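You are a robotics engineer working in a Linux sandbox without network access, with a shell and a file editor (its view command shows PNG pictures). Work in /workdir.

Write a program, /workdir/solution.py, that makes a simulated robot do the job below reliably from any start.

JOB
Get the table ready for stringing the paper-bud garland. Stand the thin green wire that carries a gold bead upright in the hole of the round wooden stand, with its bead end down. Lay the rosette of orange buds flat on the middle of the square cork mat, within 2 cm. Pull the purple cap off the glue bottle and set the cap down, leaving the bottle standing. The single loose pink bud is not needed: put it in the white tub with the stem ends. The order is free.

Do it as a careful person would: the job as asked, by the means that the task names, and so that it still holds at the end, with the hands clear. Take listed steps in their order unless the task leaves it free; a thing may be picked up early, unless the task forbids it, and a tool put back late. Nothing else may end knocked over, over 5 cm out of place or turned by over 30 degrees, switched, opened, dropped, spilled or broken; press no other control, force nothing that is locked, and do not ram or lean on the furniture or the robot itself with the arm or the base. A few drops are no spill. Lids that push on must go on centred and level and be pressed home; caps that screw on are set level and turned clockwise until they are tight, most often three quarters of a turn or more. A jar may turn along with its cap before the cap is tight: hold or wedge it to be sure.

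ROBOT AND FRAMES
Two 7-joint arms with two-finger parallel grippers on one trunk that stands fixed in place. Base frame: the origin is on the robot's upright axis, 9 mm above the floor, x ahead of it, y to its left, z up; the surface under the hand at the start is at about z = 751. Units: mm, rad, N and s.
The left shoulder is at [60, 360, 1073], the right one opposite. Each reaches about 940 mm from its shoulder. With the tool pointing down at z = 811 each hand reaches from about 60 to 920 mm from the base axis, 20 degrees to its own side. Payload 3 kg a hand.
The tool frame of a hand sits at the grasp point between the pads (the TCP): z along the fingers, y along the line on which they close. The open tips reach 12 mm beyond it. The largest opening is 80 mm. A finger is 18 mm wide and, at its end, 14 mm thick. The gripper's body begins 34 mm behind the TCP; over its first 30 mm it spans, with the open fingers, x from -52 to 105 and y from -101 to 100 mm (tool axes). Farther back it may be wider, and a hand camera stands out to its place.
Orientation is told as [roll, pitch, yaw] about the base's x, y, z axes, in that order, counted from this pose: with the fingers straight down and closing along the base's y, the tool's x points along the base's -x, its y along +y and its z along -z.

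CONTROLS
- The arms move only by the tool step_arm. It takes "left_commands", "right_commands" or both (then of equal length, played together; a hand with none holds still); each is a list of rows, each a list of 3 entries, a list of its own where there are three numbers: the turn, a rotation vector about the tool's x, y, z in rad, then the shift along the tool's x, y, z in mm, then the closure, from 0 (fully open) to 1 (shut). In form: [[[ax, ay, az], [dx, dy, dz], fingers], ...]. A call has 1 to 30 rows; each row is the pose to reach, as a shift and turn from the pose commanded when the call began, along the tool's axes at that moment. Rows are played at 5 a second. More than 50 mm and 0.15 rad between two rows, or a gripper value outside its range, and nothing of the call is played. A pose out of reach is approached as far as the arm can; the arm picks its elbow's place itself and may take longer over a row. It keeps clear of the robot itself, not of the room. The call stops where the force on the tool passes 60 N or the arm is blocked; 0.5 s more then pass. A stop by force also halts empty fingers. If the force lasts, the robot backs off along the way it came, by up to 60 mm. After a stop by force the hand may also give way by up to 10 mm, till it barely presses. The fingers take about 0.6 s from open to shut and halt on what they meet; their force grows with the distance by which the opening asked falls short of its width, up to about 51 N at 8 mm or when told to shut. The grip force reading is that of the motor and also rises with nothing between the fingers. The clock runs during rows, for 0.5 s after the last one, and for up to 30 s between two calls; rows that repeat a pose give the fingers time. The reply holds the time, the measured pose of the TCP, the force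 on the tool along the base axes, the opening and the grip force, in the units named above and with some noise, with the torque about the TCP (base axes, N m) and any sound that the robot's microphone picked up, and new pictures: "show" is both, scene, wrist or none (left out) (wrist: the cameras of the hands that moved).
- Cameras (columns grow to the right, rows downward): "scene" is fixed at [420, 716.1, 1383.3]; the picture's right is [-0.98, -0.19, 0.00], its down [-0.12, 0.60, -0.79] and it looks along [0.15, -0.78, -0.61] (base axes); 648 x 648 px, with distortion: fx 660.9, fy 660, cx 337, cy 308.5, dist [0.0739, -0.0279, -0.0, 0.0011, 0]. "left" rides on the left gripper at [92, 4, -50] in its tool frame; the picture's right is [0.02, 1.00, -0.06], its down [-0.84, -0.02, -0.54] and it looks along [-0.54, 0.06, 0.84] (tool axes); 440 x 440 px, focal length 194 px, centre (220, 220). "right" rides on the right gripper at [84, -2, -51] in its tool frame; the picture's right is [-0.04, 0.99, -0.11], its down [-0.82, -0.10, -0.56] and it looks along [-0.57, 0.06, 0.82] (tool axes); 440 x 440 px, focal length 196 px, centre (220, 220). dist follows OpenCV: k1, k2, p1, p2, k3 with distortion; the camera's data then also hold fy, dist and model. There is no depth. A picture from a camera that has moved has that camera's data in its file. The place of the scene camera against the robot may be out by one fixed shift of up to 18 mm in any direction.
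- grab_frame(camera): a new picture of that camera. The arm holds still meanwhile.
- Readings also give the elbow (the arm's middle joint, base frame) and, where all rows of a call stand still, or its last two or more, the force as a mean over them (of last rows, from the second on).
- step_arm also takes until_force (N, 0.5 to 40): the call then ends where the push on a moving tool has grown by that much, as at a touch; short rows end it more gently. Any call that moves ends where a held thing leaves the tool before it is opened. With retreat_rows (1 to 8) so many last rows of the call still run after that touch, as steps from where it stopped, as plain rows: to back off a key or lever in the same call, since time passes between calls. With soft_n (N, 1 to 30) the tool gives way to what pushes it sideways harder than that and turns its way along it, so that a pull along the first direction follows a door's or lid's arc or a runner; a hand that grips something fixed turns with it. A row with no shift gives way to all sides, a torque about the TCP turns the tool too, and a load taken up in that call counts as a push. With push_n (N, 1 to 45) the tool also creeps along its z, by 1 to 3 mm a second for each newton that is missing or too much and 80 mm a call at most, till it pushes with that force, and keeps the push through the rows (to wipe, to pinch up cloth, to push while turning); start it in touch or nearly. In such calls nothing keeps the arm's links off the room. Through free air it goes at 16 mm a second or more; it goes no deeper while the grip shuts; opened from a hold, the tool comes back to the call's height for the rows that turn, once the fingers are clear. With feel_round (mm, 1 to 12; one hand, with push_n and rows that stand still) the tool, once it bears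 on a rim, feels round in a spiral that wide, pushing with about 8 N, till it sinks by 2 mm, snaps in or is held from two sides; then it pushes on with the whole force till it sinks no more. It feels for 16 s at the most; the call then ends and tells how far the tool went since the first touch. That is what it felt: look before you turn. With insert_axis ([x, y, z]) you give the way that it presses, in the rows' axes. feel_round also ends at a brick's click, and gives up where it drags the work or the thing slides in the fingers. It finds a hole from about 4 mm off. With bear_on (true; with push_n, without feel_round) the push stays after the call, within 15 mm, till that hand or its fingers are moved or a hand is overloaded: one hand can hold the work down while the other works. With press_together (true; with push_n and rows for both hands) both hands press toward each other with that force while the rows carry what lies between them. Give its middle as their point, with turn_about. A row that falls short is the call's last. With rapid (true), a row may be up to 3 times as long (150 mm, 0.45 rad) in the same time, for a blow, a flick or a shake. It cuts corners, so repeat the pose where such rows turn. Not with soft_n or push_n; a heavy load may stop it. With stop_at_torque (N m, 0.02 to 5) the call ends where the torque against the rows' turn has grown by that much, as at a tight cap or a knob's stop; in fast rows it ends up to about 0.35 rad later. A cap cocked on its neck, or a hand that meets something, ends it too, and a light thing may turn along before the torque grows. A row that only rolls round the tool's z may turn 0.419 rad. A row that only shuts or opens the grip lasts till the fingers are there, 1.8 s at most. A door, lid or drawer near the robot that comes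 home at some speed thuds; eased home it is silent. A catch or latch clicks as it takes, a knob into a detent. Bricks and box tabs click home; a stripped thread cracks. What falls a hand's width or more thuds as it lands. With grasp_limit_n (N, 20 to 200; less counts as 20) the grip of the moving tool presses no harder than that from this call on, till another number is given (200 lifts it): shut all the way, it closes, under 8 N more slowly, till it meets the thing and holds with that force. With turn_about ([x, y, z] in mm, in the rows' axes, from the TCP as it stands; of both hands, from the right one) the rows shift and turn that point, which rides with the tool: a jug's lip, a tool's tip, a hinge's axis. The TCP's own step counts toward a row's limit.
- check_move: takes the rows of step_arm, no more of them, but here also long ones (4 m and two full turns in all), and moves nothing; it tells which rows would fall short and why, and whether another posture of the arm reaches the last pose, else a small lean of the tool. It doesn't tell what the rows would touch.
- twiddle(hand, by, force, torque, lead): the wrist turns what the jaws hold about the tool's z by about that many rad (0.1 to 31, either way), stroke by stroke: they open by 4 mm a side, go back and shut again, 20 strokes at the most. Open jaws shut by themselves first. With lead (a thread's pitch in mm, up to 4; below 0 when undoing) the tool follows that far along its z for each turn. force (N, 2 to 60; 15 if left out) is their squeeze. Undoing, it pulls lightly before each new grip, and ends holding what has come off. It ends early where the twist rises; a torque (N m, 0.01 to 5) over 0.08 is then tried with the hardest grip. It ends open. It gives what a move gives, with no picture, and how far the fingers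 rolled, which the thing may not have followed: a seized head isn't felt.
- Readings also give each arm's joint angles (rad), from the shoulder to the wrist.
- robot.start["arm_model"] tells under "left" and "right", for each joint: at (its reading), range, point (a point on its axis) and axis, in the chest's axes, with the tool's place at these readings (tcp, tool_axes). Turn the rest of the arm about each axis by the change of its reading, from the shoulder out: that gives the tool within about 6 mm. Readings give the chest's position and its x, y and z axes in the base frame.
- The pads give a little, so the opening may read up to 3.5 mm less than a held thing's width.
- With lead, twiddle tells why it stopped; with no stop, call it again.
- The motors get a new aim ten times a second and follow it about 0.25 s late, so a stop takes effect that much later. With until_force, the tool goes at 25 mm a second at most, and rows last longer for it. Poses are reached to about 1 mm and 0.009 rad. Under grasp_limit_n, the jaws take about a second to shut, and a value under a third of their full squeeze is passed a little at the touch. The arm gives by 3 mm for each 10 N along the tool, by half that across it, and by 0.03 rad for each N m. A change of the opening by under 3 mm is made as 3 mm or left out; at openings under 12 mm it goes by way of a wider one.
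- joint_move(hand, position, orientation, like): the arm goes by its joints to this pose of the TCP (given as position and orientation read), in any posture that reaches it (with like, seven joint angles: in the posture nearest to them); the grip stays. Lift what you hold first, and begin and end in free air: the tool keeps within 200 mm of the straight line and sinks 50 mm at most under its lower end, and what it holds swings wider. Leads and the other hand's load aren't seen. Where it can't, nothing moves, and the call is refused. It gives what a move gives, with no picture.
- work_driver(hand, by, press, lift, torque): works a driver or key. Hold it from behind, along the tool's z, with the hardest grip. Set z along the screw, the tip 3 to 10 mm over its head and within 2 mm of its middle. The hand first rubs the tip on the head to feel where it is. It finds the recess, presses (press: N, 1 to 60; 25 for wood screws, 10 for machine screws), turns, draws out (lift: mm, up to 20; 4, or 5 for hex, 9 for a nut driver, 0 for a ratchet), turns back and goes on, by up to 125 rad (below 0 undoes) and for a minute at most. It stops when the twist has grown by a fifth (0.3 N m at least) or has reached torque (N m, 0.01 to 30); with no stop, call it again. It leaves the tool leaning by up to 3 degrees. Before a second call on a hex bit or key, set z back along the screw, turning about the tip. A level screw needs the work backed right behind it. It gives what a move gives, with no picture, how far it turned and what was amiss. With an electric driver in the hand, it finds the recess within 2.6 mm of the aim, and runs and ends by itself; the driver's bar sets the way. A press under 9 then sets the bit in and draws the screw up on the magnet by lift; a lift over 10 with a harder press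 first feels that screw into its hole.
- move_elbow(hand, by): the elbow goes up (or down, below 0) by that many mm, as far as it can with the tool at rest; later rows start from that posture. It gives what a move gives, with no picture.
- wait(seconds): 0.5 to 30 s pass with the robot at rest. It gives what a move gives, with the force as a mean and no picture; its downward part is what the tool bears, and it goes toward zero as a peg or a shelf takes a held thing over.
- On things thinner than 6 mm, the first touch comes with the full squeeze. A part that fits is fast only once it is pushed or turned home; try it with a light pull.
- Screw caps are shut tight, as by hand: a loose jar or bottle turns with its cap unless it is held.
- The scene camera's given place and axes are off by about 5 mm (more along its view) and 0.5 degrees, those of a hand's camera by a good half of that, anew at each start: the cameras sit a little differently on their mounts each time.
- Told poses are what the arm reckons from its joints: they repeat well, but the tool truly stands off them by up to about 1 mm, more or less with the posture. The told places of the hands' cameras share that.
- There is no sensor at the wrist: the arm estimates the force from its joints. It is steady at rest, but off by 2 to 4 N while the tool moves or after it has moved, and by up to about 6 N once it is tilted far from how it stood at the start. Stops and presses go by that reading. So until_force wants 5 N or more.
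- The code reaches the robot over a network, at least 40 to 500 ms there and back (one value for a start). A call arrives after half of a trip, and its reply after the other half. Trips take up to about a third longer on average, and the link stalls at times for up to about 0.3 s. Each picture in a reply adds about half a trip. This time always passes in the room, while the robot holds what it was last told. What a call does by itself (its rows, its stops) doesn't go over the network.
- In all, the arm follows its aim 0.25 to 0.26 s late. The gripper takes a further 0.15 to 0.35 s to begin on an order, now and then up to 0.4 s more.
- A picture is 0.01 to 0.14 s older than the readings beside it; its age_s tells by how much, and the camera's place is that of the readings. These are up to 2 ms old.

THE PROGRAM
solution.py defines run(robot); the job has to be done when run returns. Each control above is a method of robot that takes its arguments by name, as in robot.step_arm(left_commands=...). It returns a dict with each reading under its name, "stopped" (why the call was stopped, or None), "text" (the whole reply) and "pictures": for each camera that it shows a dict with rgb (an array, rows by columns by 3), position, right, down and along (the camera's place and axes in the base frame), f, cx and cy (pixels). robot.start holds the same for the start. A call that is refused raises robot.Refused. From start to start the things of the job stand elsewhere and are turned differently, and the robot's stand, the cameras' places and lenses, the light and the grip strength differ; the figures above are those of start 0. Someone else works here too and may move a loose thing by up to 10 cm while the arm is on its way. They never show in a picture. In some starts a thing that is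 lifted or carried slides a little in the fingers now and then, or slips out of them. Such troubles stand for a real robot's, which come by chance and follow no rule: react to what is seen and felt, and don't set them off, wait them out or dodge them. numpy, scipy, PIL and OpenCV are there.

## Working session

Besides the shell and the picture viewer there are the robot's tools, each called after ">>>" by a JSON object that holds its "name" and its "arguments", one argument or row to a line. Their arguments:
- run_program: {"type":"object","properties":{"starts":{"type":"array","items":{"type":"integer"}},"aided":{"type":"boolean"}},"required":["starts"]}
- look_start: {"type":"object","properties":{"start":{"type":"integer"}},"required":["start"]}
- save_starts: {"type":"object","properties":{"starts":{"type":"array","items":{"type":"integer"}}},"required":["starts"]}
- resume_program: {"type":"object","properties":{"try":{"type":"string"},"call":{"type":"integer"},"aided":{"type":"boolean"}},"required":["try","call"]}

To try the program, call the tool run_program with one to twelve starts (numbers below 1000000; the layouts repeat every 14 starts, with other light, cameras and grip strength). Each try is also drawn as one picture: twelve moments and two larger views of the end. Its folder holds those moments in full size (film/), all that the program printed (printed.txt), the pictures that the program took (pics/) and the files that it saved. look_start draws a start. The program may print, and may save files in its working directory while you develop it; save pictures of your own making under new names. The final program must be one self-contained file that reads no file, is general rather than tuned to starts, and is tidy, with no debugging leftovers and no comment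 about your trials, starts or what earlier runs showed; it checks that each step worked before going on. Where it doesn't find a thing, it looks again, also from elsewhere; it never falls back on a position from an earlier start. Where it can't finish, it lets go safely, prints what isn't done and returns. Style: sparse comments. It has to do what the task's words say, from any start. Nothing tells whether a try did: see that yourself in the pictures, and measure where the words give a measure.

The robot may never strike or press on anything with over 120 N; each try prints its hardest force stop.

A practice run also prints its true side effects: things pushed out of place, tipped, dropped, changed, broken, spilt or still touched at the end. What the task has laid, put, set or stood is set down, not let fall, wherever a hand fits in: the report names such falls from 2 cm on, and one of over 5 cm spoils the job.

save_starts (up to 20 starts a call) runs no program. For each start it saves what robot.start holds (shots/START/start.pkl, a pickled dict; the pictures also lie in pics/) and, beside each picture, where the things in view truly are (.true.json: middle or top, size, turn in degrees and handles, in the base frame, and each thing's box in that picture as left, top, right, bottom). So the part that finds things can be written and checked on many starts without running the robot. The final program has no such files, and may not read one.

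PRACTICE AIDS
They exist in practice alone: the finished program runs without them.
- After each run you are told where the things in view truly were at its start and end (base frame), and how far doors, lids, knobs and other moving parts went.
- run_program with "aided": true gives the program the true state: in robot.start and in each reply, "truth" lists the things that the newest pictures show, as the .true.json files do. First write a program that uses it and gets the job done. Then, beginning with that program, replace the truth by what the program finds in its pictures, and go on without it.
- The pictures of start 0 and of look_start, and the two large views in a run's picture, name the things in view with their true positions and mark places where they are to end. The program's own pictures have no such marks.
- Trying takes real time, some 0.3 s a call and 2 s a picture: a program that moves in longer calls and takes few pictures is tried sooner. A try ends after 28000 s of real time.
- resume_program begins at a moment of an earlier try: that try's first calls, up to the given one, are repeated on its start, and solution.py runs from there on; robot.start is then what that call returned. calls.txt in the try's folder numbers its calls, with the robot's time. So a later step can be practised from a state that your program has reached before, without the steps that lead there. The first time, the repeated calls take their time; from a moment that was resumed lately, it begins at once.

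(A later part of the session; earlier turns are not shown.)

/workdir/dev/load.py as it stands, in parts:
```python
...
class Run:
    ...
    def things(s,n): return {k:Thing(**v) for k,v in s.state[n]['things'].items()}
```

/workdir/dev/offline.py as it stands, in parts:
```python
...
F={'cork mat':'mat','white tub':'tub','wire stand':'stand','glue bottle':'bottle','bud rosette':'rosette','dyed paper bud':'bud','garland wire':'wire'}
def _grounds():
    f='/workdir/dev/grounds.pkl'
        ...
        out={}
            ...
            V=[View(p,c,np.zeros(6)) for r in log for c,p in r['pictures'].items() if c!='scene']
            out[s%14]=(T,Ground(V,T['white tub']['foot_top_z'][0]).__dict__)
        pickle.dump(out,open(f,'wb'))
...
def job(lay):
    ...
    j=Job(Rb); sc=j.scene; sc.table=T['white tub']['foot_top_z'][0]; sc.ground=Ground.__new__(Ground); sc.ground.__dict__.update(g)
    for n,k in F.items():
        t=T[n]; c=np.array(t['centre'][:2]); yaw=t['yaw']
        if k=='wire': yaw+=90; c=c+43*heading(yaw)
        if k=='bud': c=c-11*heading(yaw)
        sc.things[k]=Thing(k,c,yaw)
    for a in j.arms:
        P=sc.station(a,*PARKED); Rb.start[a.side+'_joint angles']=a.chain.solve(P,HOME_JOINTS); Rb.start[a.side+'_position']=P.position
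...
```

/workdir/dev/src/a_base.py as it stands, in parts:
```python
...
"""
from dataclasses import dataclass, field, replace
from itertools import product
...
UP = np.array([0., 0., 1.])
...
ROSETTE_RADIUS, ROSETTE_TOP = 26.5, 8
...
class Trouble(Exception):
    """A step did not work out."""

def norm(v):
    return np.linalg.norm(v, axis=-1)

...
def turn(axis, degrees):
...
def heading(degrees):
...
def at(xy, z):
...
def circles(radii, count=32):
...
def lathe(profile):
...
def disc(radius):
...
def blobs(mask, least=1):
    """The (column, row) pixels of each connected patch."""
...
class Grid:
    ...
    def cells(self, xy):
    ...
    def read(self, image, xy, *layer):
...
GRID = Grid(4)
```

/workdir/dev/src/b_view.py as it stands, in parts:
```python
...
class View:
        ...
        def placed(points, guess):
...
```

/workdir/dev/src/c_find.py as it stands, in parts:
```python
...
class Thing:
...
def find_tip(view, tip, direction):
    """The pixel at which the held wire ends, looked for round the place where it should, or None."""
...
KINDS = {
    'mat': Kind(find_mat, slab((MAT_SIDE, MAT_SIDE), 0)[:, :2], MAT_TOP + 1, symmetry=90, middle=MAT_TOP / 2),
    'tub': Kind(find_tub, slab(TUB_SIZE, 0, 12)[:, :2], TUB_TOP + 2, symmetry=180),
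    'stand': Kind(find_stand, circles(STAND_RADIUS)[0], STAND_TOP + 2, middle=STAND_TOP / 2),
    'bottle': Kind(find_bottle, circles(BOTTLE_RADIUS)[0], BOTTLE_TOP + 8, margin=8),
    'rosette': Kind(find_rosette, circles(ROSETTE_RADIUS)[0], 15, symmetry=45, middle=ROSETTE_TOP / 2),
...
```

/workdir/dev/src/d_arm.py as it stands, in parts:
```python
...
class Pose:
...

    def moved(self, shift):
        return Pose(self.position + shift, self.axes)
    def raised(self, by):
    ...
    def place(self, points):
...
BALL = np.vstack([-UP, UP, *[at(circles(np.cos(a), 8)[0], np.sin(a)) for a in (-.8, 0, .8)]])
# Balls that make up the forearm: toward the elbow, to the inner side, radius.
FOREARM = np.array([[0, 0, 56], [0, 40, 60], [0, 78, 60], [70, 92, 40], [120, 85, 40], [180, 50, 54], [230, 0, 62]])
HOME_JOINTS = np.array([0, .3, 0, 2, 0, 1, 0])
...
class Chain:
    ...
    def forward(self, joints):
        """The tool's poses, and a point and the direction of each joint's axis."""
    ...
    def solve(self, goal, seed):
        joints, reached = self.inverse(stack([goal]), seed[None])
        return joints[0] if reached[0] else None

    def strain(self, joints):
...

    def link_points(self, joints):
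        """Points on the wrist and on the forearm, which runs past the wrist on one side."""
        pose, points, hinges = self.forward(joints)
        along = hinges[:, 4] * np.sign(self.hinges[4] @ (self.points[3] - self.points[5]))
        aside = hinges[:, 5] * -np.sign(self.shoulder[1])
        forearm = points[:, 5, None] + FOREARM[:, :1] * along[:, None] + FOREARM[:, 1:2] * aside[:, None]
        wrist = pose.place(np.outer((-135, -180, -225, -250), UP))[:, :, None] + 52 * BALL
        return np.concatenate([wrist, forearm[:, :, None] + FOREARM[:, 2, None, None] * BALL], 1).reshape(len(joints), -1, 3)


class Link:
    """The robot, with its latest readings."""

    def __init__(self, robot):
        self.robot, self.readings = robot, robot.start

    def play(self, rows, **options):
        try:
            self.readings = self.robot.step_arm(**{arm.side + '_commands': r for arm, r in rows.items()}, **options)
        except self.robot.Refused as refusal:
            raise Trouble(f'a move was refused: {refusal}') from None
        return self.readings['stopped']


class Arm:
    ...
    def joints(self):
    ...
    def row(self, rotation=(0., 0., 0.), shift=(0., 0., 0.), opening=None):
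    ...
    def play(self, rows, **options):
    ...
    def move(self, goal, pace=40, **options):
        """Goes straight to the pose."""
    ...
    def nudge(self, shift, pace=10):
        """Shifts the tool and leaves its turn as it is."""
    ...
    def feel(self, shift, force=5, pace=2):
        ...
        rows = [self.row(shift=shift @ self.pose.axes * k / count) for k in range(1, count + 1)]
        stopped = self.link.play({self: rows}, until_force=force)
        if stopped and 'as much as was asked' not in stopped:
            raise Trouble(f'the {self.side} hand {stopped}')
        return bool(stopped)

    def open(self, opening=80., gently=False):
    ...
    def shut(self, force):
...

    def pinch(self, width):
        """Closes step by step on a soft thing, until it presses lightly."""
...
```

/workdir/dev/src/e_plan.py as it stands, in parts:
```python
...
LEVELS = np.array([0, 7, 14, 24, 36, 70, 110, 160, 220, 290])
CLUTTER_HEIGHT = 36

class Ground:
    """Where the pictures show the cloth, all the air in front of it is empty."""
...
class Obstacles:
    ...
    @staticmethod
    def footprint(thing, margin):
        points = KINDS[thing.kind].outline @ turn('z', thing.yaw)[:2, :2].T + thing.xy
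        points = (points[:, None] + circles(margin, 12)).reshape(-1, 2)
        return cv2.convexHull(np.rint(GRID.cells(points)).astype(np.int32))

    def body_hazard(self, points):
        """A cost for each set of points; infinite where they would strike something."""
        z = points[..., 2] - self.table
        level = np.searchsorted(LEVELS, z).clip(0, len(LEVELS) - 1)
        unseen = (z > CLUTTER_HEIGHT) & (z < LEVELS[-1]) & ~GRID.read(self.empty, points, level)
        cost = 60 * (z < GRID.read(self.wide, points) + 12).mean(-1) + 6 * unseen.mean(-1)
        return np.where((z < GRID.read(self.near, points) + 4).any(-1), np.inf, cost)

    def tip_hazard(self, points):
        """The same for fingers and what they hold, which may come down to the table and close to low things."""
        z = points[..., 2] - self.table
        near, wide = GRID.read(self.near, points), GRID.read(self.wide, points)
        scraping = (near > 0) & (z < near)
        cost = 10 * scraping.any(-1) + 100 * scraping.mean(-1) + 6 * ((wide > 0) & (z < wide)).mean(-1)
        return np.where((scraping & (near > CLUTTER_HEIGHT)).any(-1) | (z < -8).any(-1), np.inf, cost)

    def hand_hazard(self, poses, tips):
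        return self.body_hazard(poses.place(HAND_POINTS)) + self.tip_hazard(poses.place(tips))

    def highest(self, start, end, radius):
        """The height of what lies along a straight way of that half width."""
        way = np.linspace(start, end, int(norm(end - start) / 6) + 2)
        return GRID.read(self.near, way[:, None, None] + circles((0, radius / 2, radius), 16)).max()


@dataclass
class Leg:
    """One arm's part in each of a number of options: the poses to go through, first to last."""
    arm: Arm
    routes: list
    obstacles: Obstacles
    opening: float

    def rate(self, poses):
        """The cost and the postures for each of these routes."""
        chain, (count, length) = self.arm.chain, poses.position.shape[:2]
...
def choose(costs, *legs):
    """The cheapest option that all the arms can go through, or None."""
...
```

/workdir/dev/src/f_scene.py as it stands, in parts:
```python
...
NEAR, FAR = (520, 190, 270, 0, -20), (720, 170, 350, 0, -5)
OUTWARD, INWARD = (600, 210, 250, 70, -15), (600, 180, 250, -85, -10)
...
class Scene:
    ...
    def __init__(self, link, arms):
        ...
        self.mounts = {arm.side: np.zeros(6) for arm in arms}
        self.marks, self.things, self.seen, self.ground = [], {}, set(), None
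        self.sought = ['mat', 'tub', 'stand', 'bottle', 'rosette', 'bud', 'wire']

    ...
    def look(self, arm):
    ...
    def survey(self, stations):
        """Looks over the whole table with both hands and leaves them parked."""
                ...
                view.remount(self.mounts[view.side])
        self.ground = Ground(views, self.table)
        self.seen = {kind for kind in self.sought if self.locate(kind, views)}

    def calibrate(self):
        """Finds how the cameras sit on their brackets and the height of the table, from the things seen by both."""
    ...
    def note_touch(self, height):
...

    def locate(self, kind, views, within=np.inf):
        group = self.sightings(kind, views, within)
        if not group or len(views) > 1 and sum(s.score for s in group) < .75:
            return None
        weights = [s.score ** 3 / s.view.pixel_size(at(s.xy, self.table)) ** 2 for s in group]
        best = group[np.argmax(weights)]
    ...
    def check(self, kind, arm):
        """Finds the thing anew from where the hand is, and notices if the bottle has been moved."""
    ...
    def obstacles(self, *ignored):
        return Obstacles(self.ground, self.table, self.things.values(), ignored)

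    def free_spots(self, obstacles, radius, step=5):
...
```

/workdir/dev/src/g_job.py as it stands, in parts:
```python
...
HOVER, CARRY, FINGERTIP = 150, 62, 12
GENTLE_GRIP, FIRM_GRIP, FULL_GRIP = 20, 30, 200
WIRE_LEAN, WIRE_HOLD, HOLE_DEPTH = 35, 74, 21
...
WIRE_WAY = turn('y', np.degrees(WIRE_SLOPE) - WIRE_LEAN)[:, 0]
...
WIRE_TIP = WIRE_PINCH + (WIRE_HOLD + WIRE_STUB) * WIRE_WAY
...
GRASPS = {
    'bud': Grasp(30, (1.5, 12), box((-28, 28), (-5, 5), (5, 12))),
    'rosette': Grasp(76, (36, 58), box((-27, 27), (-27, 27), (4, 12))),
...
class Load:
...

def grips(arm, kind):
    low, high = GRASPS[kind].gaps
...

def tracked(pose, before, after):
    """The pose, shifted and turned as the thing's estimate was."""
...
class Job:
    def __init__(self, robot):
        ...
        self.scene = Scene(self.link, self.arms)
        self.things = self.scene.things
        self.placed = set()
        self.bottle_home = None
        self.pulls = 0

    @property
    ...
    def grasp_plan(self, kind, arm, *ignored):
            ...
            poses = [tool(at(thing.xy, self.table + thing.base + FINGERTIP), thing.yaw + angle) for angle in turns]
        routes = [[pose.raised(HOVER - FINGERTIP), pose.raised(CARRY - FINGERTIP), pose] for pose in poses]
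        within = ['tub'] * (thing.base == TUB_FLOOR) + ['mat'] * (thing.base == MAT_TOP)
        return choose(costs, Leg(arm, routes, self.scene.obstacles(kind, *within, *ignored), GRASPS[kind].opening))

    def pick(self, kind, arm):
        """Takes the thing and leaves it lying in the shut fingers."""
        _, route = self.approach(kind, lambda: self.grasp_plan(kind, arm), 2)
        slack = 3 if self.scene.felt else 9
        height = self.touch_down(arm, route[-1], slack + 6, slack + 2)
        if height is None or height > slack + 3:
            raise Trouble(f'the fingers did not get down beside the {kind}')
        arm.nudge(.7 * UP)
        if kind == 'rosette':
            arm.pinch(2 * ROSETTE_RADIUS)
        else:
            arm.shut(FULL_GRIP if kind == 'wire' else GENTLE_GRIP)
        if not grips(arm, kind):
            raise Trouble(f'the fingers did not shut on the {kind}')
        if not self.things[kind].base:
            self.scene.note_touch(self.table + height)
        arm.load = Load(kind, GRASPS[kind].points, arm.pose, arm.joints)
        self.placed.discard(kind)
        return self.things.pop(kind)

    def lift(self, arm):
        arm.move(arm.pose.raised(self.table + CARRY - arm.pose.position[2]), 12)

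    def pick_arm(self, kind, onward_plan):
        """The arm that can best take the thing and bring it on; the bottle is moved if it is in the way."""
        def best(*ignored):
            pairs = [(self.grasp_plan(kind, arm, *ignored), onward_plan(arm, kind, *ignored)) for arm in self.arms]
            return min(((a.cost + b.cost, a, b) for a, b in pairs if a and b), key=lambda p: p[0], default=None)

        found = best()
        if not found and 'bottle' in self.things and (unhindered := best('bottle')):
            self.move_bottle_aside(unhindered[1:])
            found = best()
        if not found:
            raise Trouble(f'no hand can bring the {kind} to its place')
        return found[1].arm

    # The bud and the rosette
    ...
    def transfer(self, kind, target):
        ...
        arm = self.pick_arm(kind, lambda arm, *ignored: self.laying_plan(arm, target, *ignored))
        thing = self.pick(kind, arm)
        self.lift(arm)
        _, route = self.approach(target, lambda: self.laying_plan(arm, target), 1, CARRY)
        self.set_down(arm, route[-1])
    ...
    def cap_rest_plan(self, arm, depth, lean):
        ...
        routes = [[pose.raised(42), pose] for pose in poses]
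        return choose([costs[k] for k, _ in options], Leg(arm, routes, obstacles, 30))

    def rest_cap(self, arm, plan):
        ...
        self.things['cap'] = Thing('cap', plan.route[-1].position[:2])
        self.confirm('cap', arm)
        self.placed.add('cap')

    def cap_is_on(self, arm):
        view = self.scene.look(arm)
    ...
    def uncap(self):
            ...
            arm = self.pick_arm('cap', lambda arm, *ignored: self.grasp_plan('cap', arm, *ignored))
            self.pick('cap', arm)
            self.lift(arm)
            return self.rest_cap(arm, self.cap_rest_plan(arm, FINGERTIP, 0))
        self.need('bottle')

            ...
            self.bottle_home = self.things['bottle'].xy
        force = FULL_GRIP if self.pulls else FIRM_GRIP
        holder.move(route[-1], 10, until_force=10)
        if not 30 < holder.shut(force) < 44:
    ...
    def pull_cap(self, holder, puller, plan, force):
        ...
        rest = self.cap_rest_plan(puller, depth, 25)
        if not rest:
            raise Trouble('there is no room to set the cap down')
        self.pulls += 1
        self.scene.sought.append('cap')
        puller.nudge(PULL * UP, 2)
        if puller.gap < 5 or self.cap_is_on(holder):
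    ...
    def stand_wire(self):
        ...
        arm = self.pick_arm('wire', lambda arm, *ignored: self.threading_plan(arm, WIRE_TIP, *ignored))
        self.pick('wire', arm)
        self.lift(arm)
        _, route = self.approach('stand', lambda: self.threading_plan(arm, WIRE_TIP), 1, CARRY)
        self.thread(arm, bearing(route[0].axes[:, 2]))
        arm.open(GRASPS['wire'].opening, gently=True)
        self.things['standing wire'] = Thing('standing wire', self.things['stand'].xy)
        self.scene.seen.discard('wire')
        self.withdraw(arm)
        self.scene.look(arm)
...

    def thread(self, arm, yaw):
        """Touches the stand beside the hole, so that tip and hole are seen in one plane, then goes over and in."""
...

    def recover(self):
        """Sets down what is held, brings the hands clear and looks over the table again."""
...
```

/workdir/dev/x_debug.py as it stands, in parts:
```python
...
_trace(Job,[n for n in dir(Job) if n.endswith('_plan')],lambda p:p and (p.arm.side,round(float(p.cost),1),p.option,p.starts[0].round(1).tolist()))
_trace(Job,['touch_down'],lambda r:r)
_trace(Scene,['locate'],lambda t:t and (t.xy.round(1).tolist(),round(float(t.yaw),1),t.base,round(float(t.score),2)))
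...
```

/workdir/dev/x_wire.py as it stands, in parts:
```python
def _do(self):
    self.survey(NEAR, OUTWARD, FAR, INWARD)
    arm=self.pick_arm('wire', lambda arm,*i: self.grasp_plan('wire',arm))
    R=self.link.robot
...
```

View /workdir/view/a.png

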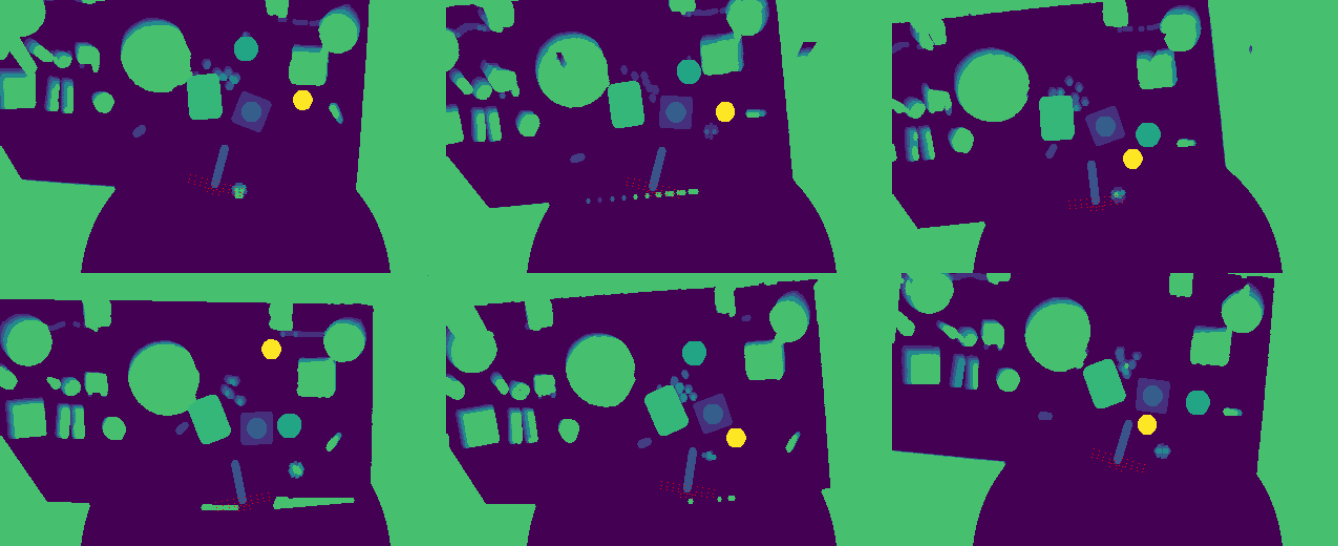

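```bash
cd /workdir && python - <<'E'
def sub(p,*pairs):
    s=open(p).read()
    for a,b in pairs:
        assert s.count(a)==1,(p,a,s.count(a))
        s=s.replace(a,b)
    open(p,'w').write(s)
def between(p,a,b,new):
    s=open(p).read(); i=s.index(a); k=s.index(b,i) if b else len(s)
    open(p,'w').write(s[:i]+new+s[k:])
open('dev/ed.py','w').write('''def sub(p,*pairs):
    p='/workdir/dev/'+p; s=open(p).read()
    for a,b in pairs:
        assert s.count(a)==1,(p,a,s.count(a))
        s=s.replace(a,b)
    open(p,'w').write(s)
def between(p,a,b,new):
    p='/workdir/dev/'+p; s=open(p).read(); i=s.index(a); k=s.index(b,i) if b else len(s)
    open(p,'w').write(s[:i]+new+s[k:])
''')
between('dev/src/d_arm.py','    def link_points','class Link','''    def link_points(self, joints):
        """Points on the wrist and on the forearm, with room for the arm's own choice of its elbow."""
        pose, points, hinges = self.forward(joints)
        along = hinges[:, 4] * np.sign(self.hinges[4] @ (self.points[3] - self.points[5]))
        inward = hinges[:, 5] * -np.sign(self.shoulder[1])
        forearm = points[:, 5, None] + FOREARM[:, :1] * along[:, None] + FOREARM[:, 1:2] * inward[:, None]
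        knuckle = (forearm[:, :1] - pose.position[:, None]) @ pose.axes
        swung = np.concatenate([pose.place(knuckle @ turn('z', angle)) for angle in (-30, 30)], 1)
        balls = (pose.place(np.outer((-135, -180, -225, -250), UP))[:, :, None] + 52 * BALL,
                 forearm[:, :, None] + FOREARM[:, 2, None, None] * BALL, swung[:, :, None] + FOREARM[0, 2] * BALL)
        return np.concatenate(balls, 1).reshape(len(joints), -1, 3)


''')
sub('dev/src/d_arm.py',("[[0, 0, 56], [0, 40, 60], [0, 78, 60], [70","[[0, 78, 60], [0, 40, 60], [0, 0, 56], [70"))
between('dev/src/d_arm.py','    def pinch',None,'''    def pinch(self, opening):
        """Closes to a set opening on a soft thing, whose giving way may be taken for a slip."""
        self.opening = opening
        self.link.play({self: [self.row()] * 4})
''')
between('dev/src/d_arm.py','''    def play(self, rows, **options):
        stopped''','    def move','''    def play(self, rows, **options):
        stopped = self.link.play({self: rows}, **options)
        if stopped:
            kind = Touch if 'as much as was asked' in stopped else Slip if 'left the tool' in stopped else Trouble
            raise kind(f'the {self.side} hand {stopped.split(";")[0]}')

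''')
sub('dev/src/d_arm.py',('''        stopped = self.link.play({self: rows}, until_force=force)
        if stopped and 'as much as was asked' not in stopped:
            raise Trouble(f'the {self.side} hand {stopped}')
        return bool(stopped)
''','''        try:
            self.play(rows, until_force=force)
        except Touch:
            return True
        return False
'''))
sub('dev/src/a_base.py',('''def norm(v):''','''class Touch(Trouble):
    """A hand met something."""


class Slip(Trouble):
    """A held thing seems to have left the fingers."""


def norm(v):'''))
between('dev/src/e_plan.py','class Ground','    def body_hazard','''def footprint(thing, margin):
    points = KINDS[thing.kind].outline @ turn('z', thing.yaw)[:2, :2].T + thing.xy
    points = (points[:, None] + circles(margin, 12)).reshape(-1, 2)
    return cv2.convexHull(np.rint(GRID.cells(points)).astype(np.int32))


class Ground:
    """The clutter besides the known things. Where a picture shows the cloth, the air in front of it is empty."""

    def __init__(self, views, table, things):
        self.empty = np.array([np.max([view.read(view.blue, at(GRID.xy, table + level)) for view in views], 0) > .5
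                               for level in LEVELS])
        cloth = max(blobs(cv2.erode(self.empty[0].astype(np.uint8), disc(1))), key=len, default=None)
        if cloth is None:
            raise Trouble('the table is not to be seen')
        top = cv2.fillConvexPoly(np.zeros(GRID.xy.shape[:2], np.uint8), cv2.convexHull(cloth.astype(np.int32)), 1)
        self.inset = cv2.distanceTransform(top, cv2.DIST_L2, 5) * GRID.step
        patches = ndimage.label(~self.empty[0])[0]
        self.empty |= np.isin(patches, patches[top == 0]) & (self.inset < 45) & (norm(GRID.xy) < 600)
        heights = np.where(self.empty.any(0), LEVELS[self.empty.argmax(0)], CLUTTER_HEIGHT)
        self.heights = heights.clip(0, CLUTTER_HEIGHT).astype(np.uint8)
        for thing in things:
            cv2.fillConvexPoly(self.heights, footprint(thing, 14), 0)


class Obstacles:
    """A height map of the clutter and of some of the known things."""

    def __init__(self, ground, table, things):
        self.table, self.empty = table, ground.empty
        heights = ground.heights.copy()
        for thing in sorted(things, key=lambda thing: KINDS[thing.kind].height):
            kind = KINDS[thing.kind]
            cv2.fillConvexPoly(heights, footprint(thing, kind.margin), int(kind.height + thing.base))
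        self.room = cv2.distanceTransform((heights == 0).astype(np.uint8), cv2.DIST_L2, 5) * GRID.step
        self.room = np.minimum(self.room, ground.inset - 30)
        self.near = cv2.dilate(heights, disc(2)).astype(float)
        self.wide = cv2.dilate(heights, disc(7)).astype(float)

''')
sub('dev/src/f_scene.py',('''        self.ground = Ground(views, self.table)
        self.seen = {kind for kind in self.sought if self.locate(kind, views)}
''','''        self.seen = {kind for kind in self.sought if self.locate(kind, views)}
        self.ground = Ground(views, self.table, [self.things[kind] for kind in self.seen])
'''),
('''        if not group or len(views) > 1 and sum(s.score for s in group) < .75:
            return None
''','''        strayed = group and kind in self.placed and not self.is_at(kind, group[0].xy)
        if not group or len(views) > 1 and sum(s.score for s in group) < (1.5 if strayed else .75):
            return None
'''),
('''    def locate(self''','''    def is_at(self, kind, xy):
        return kind in self.things and norm(self.things[kind].xy - xy) < 25

    def locate(self'''),
('''        self.marks, self.things, self.seen, self.ground = [], {}, set(), None
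''','''        self.marks, self.things, self.ground = [], {}, None
        self.seen, self.placed = set(), set()
'''),
('''        return Obstacles(self.ground, self.table, self.things.values(), ignored)
''','''        things = [thing for thing in self.things.values() if thing.kind not in ignored]
        if 'wire' in self.placed:
            things.append(replace(self.things['stand'], kind='standing wire'))
        return Obstacles(self.ground, self.table, things)
'''))
g='dev/src/g_job.py'
sub(g,('''        self.things = self.scene.things
        self.placed = set()
''','''        self.things, self.placed = self.scene.things, self.scene.placed
        self.failures = Counter()
'''),
('''        self.pulls = 0
''',''),
('''        force = FULL_GRIP if self.pulls else FIRM_GRIP
''','''        force = FULL_GRIP if 'cap' in self.scene.sought else FIRM_GRIP
'''),
('''        self.pulls += 1
        self.scene.sought.append('cap')
''','''        if 'cap' not in self.scene.sought:
            self.scene.sought.append('cap')
'''),
('''        routes = [[pose.raised(HOVER - FINGERTIP), pose.raised(CARRY - FINGERTIP), pose] for pose in poses]
''','''        routes = [[pose.raised(by) for by in (HOVER - FINGERTIP, CARRY - FINGERTIP, 17, 0)] for pose in poses]
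'''),
('''        self.confirm('cap', arm)
        self.placed.add('cap')
''','''        self.placed.add('cap')
        self.scene.check('cap', arm)
'''),
('''            return self.rest_cap(arm, self.cap_rest_plan(arm, FINGERTIP, 0))
''','''            return self.rest_cap(arm, self.cap_rest_plan(arm, FINGERTIP, 0))
'''),
('''        return choose([costs[k] for k, _ in options], Leg(arm, routes, obstacles, 30))
''','''        plan = choose([costs[k] for k, _ in options], Leg(arm, routes, obstacles, 30))
        if not plan:
            raise Trouble('there is no room to set the cap down')
        return plan
'''),
('''        if not rest:
            raise Trouble('there is no room to set the cap down')
''',''))
between(g,'def grips','def tracked','')
between(g,'    def pick(self','    def pick_arm','''    def pick(self, kind, arm):
        _, route = self.approach(kind, lambda: self.grasp_plan(kind, arm), 3)
        slack = 3 if self.scene.felt else 9
        height = self.touch_down(arm, route[-1], slack + 6, slack + 2)
        if height is None or height > slack + 1.5:
            raise Trouble(f'the fingers did not get down beside the {kind}')
        if kind != 'wire':
            arm.nudge(.7 * UP)
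        if kind == 'rosette':
            arm.pinch(2 * ROSETTE_RADIUS - 4.5 - min(self.failures[kind], 2))
        else:
            arm.shut(FULL_GRIP if kind == 'wire' else GENTLE_GRIP)
        low, high = GRASPS[kind].gaps
        if not low < arm.gap < high:
            raise Trouble(f'the fingers did not shut on the {kind}')
        thing = self.things.pop(kind)
        self.placed.discard(kind)
        arm.load = Load(kind, GRASPS[kind].points, arm.pose, arm.joints)
        arm.move(arm.pose.raised(self.table + CARRY - arm.pose.position[2]), 12)
        if not self.holds(arm):
            raise Slip(f'the {kind} did not come up with the fingers')
        if not thing.base:
            self.scene.note_touch(self.table + height)
        return thing

    def holds(self, arm):
        """Whether the load is still in the fingers; the gap can't tell that of the wire and the rosette."""
        kind, pose = arm.load.kind, arm.pose
        if kind == 'wire':
            return find_tip(self.scene.look(arm), pose.place(WIRE_TIP[None])[0], pose.axes @ WIRE_WAY) is not None
        if kind == 'rosette':
            view = self.scene.look(arm)
            return view.read(view.green, pose.place(lathe(((9, 8), (12, 8), (15, 8))))).mean() > .1
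        low, high = GRASPS[kind].gaps
        return low < arm.gap < high

''')
sub(g,('''        thing = self.pick(kind, arm)
        self.lift(arm)
''','''        thing = self.pick(kind, arm)
'''),('''            self.pick('cap', arm)
            self.lift(arm)
''','''            self.pick('cap', arm)
'''),('''        self.pick('wire', arm)
        self.lift(arm)
''','''        self.pick('wire', arm)
'''),('''        self.things['standing wire'] = Thing('standing wire', self.things['stand'].xy)
        self.scene.seen.discard('wire')
''',''))
between(g,'    def recover','def run','''    def let_go(self, arm, slipped):
        """Sets down what the hand still holds, and brings it clear."""
        load = arm.load
        if load and (not slipped or self.holds(arm)):
            if load.kind == 'bottle':
                arm.move(load.refuge.raised(max(arm.pose.position[2] - load.refuge.position[2], 12)), 16)
            else:
                arm.move(arm.pose.raised(25), 12)
                self.travel(arm, arm.chain.solve(load.refuge.raised(45), load.joints), CARRY)
            self.touch_down(arm, load.refuge, 12 if load.kind == 'bottle' else 25, 10)
        if load or arm.pose.position[2] < self.table + HOVER + 20:
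            arm.open(min(arm.gap + 30, 80), gently=True)
            self.withdraw(arm)

    def recover(self, trouble):
        for arm in sorted(self.arms, key=lambda arm: (not arm.load, -arm.pose.position[2])):
            for _ in range(3):
                try:
                    self.let_go(arm, isinstance(trouble, Slip))
                    break
                except Trouble as more:
                    trouble = more

    def do(self):
        steps = {'bud': ('put the pink bud in the tub', self.bud_is_away, lambda: self.transfer('bud', 'tub')),
                 'rosette': ('lay the rosette on the mat', self.rosette_is_laid, lambda: self.transfer('rosette', 'mat')),
                 'cap': ('take the cap off the bottle', lambda: 'cap' in self.placed, self.uncap),
                 'wire': ('stand the wire in its hole', self.wire_stands, self.stand_wire),
                 'bottle': ('put the bottle back', self.bottle_is_home, self.return_bottle)}
        for _ in range(MOST_ROUNDS):
            kind, name = 'table', 'look over the table'
            try:
                self.survey(*(() if self.scene.ground else (NEAR, OUTWARD, FAR, INWARD)))
                kind = next((k for k, (_, done, _) in steps.items() if self.failures[k] < MOST_TRIES and not done()), None)
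                if not kind:
                    break
                name, _, step = steps[kind]
                step()
            except Trouble as trouble:
                print(f'Could not {name}: {trouble}.')
                self.failures[kind] += 1
                self.recover(trouble)
                if self.failures['table'] >= MOST_TRIES:
                    break
        undone = [name for name, done, _ in steps.values() if not done()]
        print('Not done: ' + '; '.join(undone) + '.' if undone else 'The table is ready.')


''')
sub(g,('''    def thread(self''','''    def wire_stands(self):
        return 'wire' in self.placed and 'wire' not in self.scene.seen

    def thread(self'''),('''GENTLE_GRIP, FIRM''','''MOST_ROUNDS, MOST_TRIES = 24, 4
GENTLE_GRIP, FIRM'''))
sub('dev/src/a_base.py',('from dataclasses','from collections import Counter\nfrom dataclasses'))
sub('dev/src/d_arm.py',('''        return joints[0] if reached[0] else None
''','''        if not reached[0]:
            raise Trouble('a pose is out of reach')
        return joints[0]
'''))
sub('dev/offline.py',("""out[s%14]=(T,Ground(V,T['white tub']['foot_top_z'][0]).__dict__)""","""out[s%14]=(T,Ground(V,T['white tub']['foot_top_z'][0],things_of(T).values()).__dict__)"""),
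("""def _grounds():""","""def things_of(T):
    out={}
    for n,k in F.items():
        t=T[n]; c=np.array(t['centre'][:2]); yaw=t['yaw']
        if k=='wire': yaw+=90; c=c+43*heading(yaw)
        if k=='bud': c=c-11*heading(yaw)
        out[k]=Thing(k,c,yaw)
    return out
def _grounds():"""))
between('dev/offline.py',"""    for n,k in F.items():
        t=T[n]; c=np.array(t['centre'][:2]); yaw=t['yaw']
        if k=='wire': yaw+=90; c=c+43*heading(yaw)
        if k=='bud': c=c-11*heading(yaw)
        sc.things""","    for a in j.arms:","    sc.things.update(things_of(T))\n")
sub('dev/x_wire.py',("lambda arm,*i: self.grasp_plan('wire',arm)","lambda arm,*i: self.grasp_plan('wire',arm,*i)"))
sub('dev/x_debug.py',("_trace(Job,['touch_down'],lambda r:r)","_trace(Job,['touch_down','holds'],lambda r:r if r is None else round(float(r),1))"))
E
rm dev/grounds.pkl; python dev/offline.py; python dev/mk.py x_debug x_wire
```

```text
 0 bud l    3    -   ros l   13 r   12 mat l    8 r    8 wire l    9 r   12 nb l    9 r   12 thr    -      -   cap    -  
 1 bud l   18 r   11 ros l   12 r   11 mat l    8 r    8 wire l   16 r   10 nb l   16 r   10 thr l   14 r   16 cap    -  
 2 bud l   11    -   ros l    8 r    8 mat l    8 r    7 wire l   12 r    9 nb l   12 r    9 thr    -   r   15 cap l   35
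 3 bud l   12    -   ros l   19 r   18 mat l    9 r    9 wire l   10 r    7 nb l   10 r    7 thr l   14 r   16 cap l   24
 4 bud l    7    -   ros l    9 r    8 mat l    7 r    7 wire l   10 r   10 nb l   10 r   10 thr l   19 r   26 cap l   21
 5 bud l    5 r   14 ros l   10 r   10 mat l    6 r    7 wire l   16 r   10 nb l   16 r   10 thr l   15 r   14 cap l   24
 6 bud l    8 r    9 ros l   14 r   14 mat l    7 r    6 wire l   11 r   13 nb l   11 r   13 thr l   12 r   17 cap    -  
 7 bud l   12 r   13 ros l   19 r   21 mat l    9 r    9 wire l   20 r   18 nb l   20 r   18 thr l   14 r   13 cap l   24
 8 bud l   21 r   12 ros l   17 r   16 mat l    9 r    8 wire l   18 r   13 nb l   18 r   13 thr l   18 r   26 cap l   27
 9 bud l    6    -   ros l   11 r   11 mat l    9 r    8 wire l   14 r   10 nb l   14 r   10 thr l   14 r   12 cap r   24
10 bud l    6 r    8 ros l   29 r   30 mat l    7 r    7 wire l    9 r    9 nb l    9 r    9 thr l   15    -   cap l   17
11 bud l    7    -   ros l   13 r   13 mat l    7 r    9 wire l   15 r   10 nb l   15 r   10 thr l   13 r   14 cap r   23
12 bud l   22    -   ros l   11 r   10 mat l    5 r    6 wire l   11 r    8 nb l   11 r    8 thr l   11 r   10 cap    -  
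13 bud l   13 r   15 ros l   19 r   43 mat l   11 r   10 wire l   14 r   19 nb l   14 r   19 thr l   19 r   12 cap    -  
1613 lines
```

```bash
cd /workdir && ls dev dev/src && wc -l dev/src/*.py dev/x_*.py
```

```text
dev:
crop.py
data.py
e_ros.py
ed.py
ev1.py
ev2.py
grounds.pkl
kin.py
layouts.pkl
lib0.py
lib1.py
load.py
mk.py
mont.py
offline.py
ros_w.py
src
t1.py
t2.py
t3.py
tab.py
tab2.py
tr.sh
x_debug.py
x_survey.py
x_wire.py

dev/src:
a_base.py
b_view.py
c_find.py
d_arm.py
e_plan.py
f_scene.py
g_job.py
  128 dev/src/a_base.py
  117 dev/src/b_view.py
  202 dev/src/c_find.py
  245 dev/src/d_arm.py
  167 dev/src/e_plan.py
  122 dev/src/f_scene.py
  549 dev/src/g_job.py
   60 dev/x_debug.py
    6 dev/x_survey.py
   19 dev/x_wire.py
 1615 total
```

```bash
cd /workdir && cat dev/src/a_base.py dev/src/b_view.py
```

```text
"""Gets the table ready for stringing the paper-bud garland.

Units are mm, N and degrees (joint angles: rad); places are in the base frame unless said otherwise.
"""
from collections import Counter
from dataclasses import dataclass, field, replace
from itertools import product

import cv2
import numpy as np
from scipy import ndimage
from scipy.optimize import least_squares
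from scipy.spatial import cKDTree
from scipy.spatial.transform import Rotation

UP = np.array([0., 0., 1.])
FINGERS_DOWN = np.diag([-1., 1., -1.])
ROUGH_TABLE_HEIGHT = 755.
MOUNT_SPREAD = np.array([3, 3, 3, .005, .005, .005])

# Nominal shapes; a profile lists (radius, height).
MAT_SIDE, MAT_TOP = 100, 6
STAND_RADIUS, STAND_TOP = 35, 28
TUB_SIZE, TUB_TOP, TUB_FLOOR = (102, 145), 32, 3
ROSETTE_RADIUS, ROSETTE_TOP = 26.5, 8
BUD_RADIUS = 3.5
WIRE_LENGTH, WIRE_STUB, BEAD_RADIUS, WIRE_SLOPE = 140, 26, 6, .046
BOTTLE_RADIUS, BOTTLE_TOP = 19.5, 128
BODY_PROFILE = ((17, 0), (19.5, 4), (19.5, 72), (17, 81), (11, 88))
COLLAR_PROFILE = ((10.5, 89), (10.5, 99), (6.5, 103))
CAP_PROFILE = ((6, 104), (4.5, 128))
CAP_LENGTH = 24


class Trouble(Exception):
    """A step did not work out."""


class Touch(Trouble):
    """A hand met something."""


class Slip(Trouble):
    """A held thing seems to have left the fingers."""


def norm(v):
    return np.linalg.norm(v, axis=-1)


def unit(v):
    return v / np.maximum(norm(v), 1e-9)[..., None]


def ramp(x, low, high):
    return np.clip((x - low) / (high - low), 0, 1)


def turn(axis, degrees):
    return Rotation.from_euler(axis, degrees, degrees=True).as_matrix()


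def heading(degrees):
    a = np.radians(degrees)
    return np.stack([np.cos(a), np.sin(a)], -1)


def bearing(v):
    return np.degrees(np.arctan2(v[..., 1], v[..., 0]))


def at(xy, z):
    xy = np.asarray(xy, float)[..., :2]
    return np.concatenate([xy, np.broadcast_to(z, xy.shape[:-1])[..., None]], -1)


def circles(radii, count=32):
    return np.multiply.outer(np.atleast_1d(radii), heading(np.arange(count) * 360 / count))


def lathe(profile):
    return np.vstack([at(circles(radius)[0], height) for radius, height in profile])


def slab(size, height, corner=0.):
    corners = np.array([[1, 1], [1, -1], [-1, 1], [-1, -1]]) * (np.array(size) / 2 - corner)
    return at((corners[:, None] + circles(corner, 16)).reshape(-1, 2), height)


def disc(radius):
    size = 2 * int(round(radius)) + 1
    return cv2.getStructuringElement(cv2.MORPH_ELLIPSE, (size, size))


def blobs(mask, least=1):
    """The (column, row) pixels of each connected patch."""
    count, labels, stats, _ = cv2.connectedComponentsWithStats(mask.astype(np.uint8))
    for k in range(1, count):
        x, y, w, h, area = stats[k]
        if area >= least:
            yield np.argwhere(labels[y:y + h, x:x + w] == k)[:, ::-1] + [x, y]


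def sample(image, pixels):
    """Interpolated values at (column, row) places, zero outside the image."""
    pixels = np.asarray(pixels, np.float32)
    flat = pixels.reshape(-1, 2)
    padded = np.pad(flat, ((0, -len(flat) % 256), (0, 0))).reshape(-1, 256, 2)
    values = cv2.remap(image.astype(np.float32, copy=False), padded, None, cv2.INTER_LINEAR)
    return values.reshape(-1, *image.shape[2:])[:len(flat)].reshape(*pixels.shape[:-1], *image.shape[2:])


class Grid:
    """Square cells over all the ground that the arms can get to."""

    def __init__(self, step):
        self.step, self.corner = step, np.array([60., -800.])
        self.xy = self.corner + step * np.stack(np.meshgrid(np.arange(1160 // step), np.arange(1700 // step)), -1)

    def cells(self, xy):
        return (xy[..., :2] - self.corner) / self.step

    def read(self, image, xy, *layer):
        cells = np.rint(self.cells(xy)).astype(int).clip(0, np.array(self.xy.shape[1::-1]) - 1)
        return image[(*layer, cells[..., 1], cells[..., 0])]


GRID = Grid(4)


# ---------------------------------------------------------------- pictures

class View:
    """One picture with its camera, and how much each of its pixels has of the colours that matter."""

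    def __init__(self, picture, side, mount):
        self.side = side
        self.rgb = picture['rgb'].astype(np.float32)
        self.told = np.array([picture[k] for k in ('position', 'right', 'down', 'along')], float)
        self.remount(mount)
        self.focal = np.array([picture['f'], picture.get('fy', picture['f'])], float)
        self.centre = np.array([picture['cx'], picture['cy']], float) - 0.5
        self.dist = np.array(picture.get('dist', np.zeros(5)), float)
        self.light = self.rgb.mean(2)
        r, g, b = cv2.split(self.rgb / (self.rgb.max(2, keepdims=True) + 10))
        self.blue = ramp(b - r, .3, .55) * ramp(g - r, .03, .15) * ramp(b - g, -.02, .08)
        self.solid = 1 - self.blue
        self.warm = ramp(r - b, .08, .25) * ramp(g - b, -.04, .04) * ramp(r - g, -.06, .02)
        self.purple = ramp(np.minimum(r, b) - g, .03, .14) * ramp(b - r, 0, .1) * ramp(b - g, .2, .35)
        self.pink = ramp(r - g, .06, .2) * ramp(b - g, -.08, .02) * ramp(b - r, .35, .15)
        self.green = ramp(g - r, .04, .16) * ramp(g - b, -.16, .02)
        self.pale = ramp(np.minimum(np.minimum(r, g), b), .45, .6)

    def remount(self, mount):
        """Corrects the camera's told pose by a shift and a turn in its own axes."""
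        self.origin = self.told[0] + mount[:3] @ self.told[1:]
        self.axes = Rotation.from_rotvec(mount[3:]).as_matrix() @ self.told[1:]

    def distort(self, n):
        if not self.dist.any():
            return n
        k1, k2, p1, p2, k3 = self.dist
        x, y = n[..., 0], n[..., 1]
        r = np.minimum(x * x + y * y, 1.)
        tangent = np.stack([2 * p1 * x * y + p2 * (r + 2 * x * x), p1 * (r + 2 * y * y) + 2 * p2 * x * y], -1)
        return n * (1 + r * (k1 + r * (k2 + r * k3)))[..., None] + tangent

    def project(self, points):
        c = (points - self.origin) @ self.axes.T
        pixels = self.distort(np.clip(c[..., :2] / np.maximum(c[..., 2:], 1.), -3, 3)) * self.focal + self.centre
        return np.where(c[..., 2:] > 1, pixels, -99.)

    def ray(self, pixels):
        n = goal = (np.asarray(pixels, float) - self.centre) / self.focal
        for _ in range(4 * self.dist.any()):
            n = n + goal - self.distort(n)
        return unit(at(n, 1.) @ self.axes)

    def on_plane(self, pixels, z):
        ray = self.ray(pixels)
        return (self.origin + ray * ((z - self.origin[2]) / np.minimum(ray[..., 2], -1e-3))[..., None])[..., :2]

    def read(self, image, points):
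        return sample(image, self.project(points))

    def framed(self, pixels):
        return ((pixels > 0) & (pixels < np.array(self.light.shape[::-1]) - 1)).all(-1)

    def pixel_size(self, point):
        return max((point - self.origin) @ self.axes[2], 1.) / self.focal[0]

    def spots(self, image, z, least, most):
        """The middle pixel and all pixels of each patch of that colour whose area, at that height, is in bounds."""
        for pixels in blobs(image > .4, 2):
            weights = image[pixels[:, 1], pixels[:, 0]]
            middle = np.average(pixels, 0, weights)
            point = at(self.on_plane(middle, z), z)
            area = weights.sum() * self.pixel_size(point) ** 2 * (self.ray(middle) @ self.axes[2])
            if 200 < norm(point[:2]) < 1100 and least < area < most:
                yield middle, pixels

    def islands(self, z, least, most):
        """Middles of the things on the blue cloth whose half width is within the bounds."""
        cover = cv2.medianBlur((self.read(self.blue, at(GRID.xy, z)) < .5).astype(np.uint8), 3)
        width = cv2.distanceTransform(cover, cv2.DIST_L2, 5) * GRID.step
        peaks = (width >= cv2.dilate(width, disc(4)) - 2) & (width > least) & (width < most)
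        return [GRID.corner + GRID.step * cells.mean(0) for cells in blobs(peaks)]

    def edges(self, points, image, reach, count=56):
        """Looks for the edge of a colour round the outline of a convex body: normals, distances, how clean."""
        hull = cv2.convexHull(self.project(points).astype(np.float32))[:, 0].astype(float)
        sides = np.roll(hull, -1, 0) - hull
        run = np.r_[0, np.cumsum(norm(sides))]
        marks = (np.arange(count) + .5) * run[-1] / count
        k = np.clip(np.searchsorted(run, marks) - 1, 0, len(hull) - 1)
        outline = hull[k] + unit(sides[k]) * (marks - run[k])[:, None]
        normals = unit(sides[k])[:, ::-1] * [1, -1]
        pixels = outline[:, None] + normals[:, None] * np.linspace(-reach, reach, 15)[:, None]
        values = sample(image, pixels)
        clean = (values[:, :2].mean(1) - values[:, -2:].mean(1) > .6) & self.framed(pixels).all(1)
        return normals, (outline * normals).sum(1) + (values.mean(1) - .5) * 2 * reach * 15 / 14, clean

    def fit(self, parts, xy, z, yaw=None, reaches=(14, 8, 4, 3)):
        """Fits convex parts, each with its colour, to the picture: place, yaw and the share of outline matched."""
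        def placed(points, guess):
            return points @ turn('z', guess[2]).T + at(guess[:2], z)

        def misfit(guess):
            return np.concatenate([(self.project(placed(points, guess)) @ normals.T).max(0) + guess[3] - distances
                                   for (points, _), (normals, distances, _) in zip(parts, found)])

        guess = np.array([*xy, yaw or 0., 0.])
        size = self.pixel_size(at(xy, z))
        for reach in reaches:
            found = [self.edges(placed(points, guess), image, max(2.5, min(reach, np.ptp(points[:, 0]) / 3) / size))
                     for points, image in parts]
            clean = np.concatenate([part[2] for part in found])
            if clean.mean() < .2:
                return guess[:2], guess[2], 0.
            stiffness = np.array([.02, .02, 9. if yaw is None else .02, 1.5])
            start = guess * [1, 1, 1, 0]
            guess = least_squares(lambda g: np.r_[misfit(g)[clean], (g - start) * stiffness], guess,
                                  loss='soft_l1', f_scale=.7, max_nfev=6).x
        matched = clean & (abs(misfit(guess)) < 1 + .8 / size)
        return guess[:2], guess[2], matched.mean() * ramp(abs(guess[3]), 2.5 + 2 / size, 1.2 + 1.5 / size)
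```

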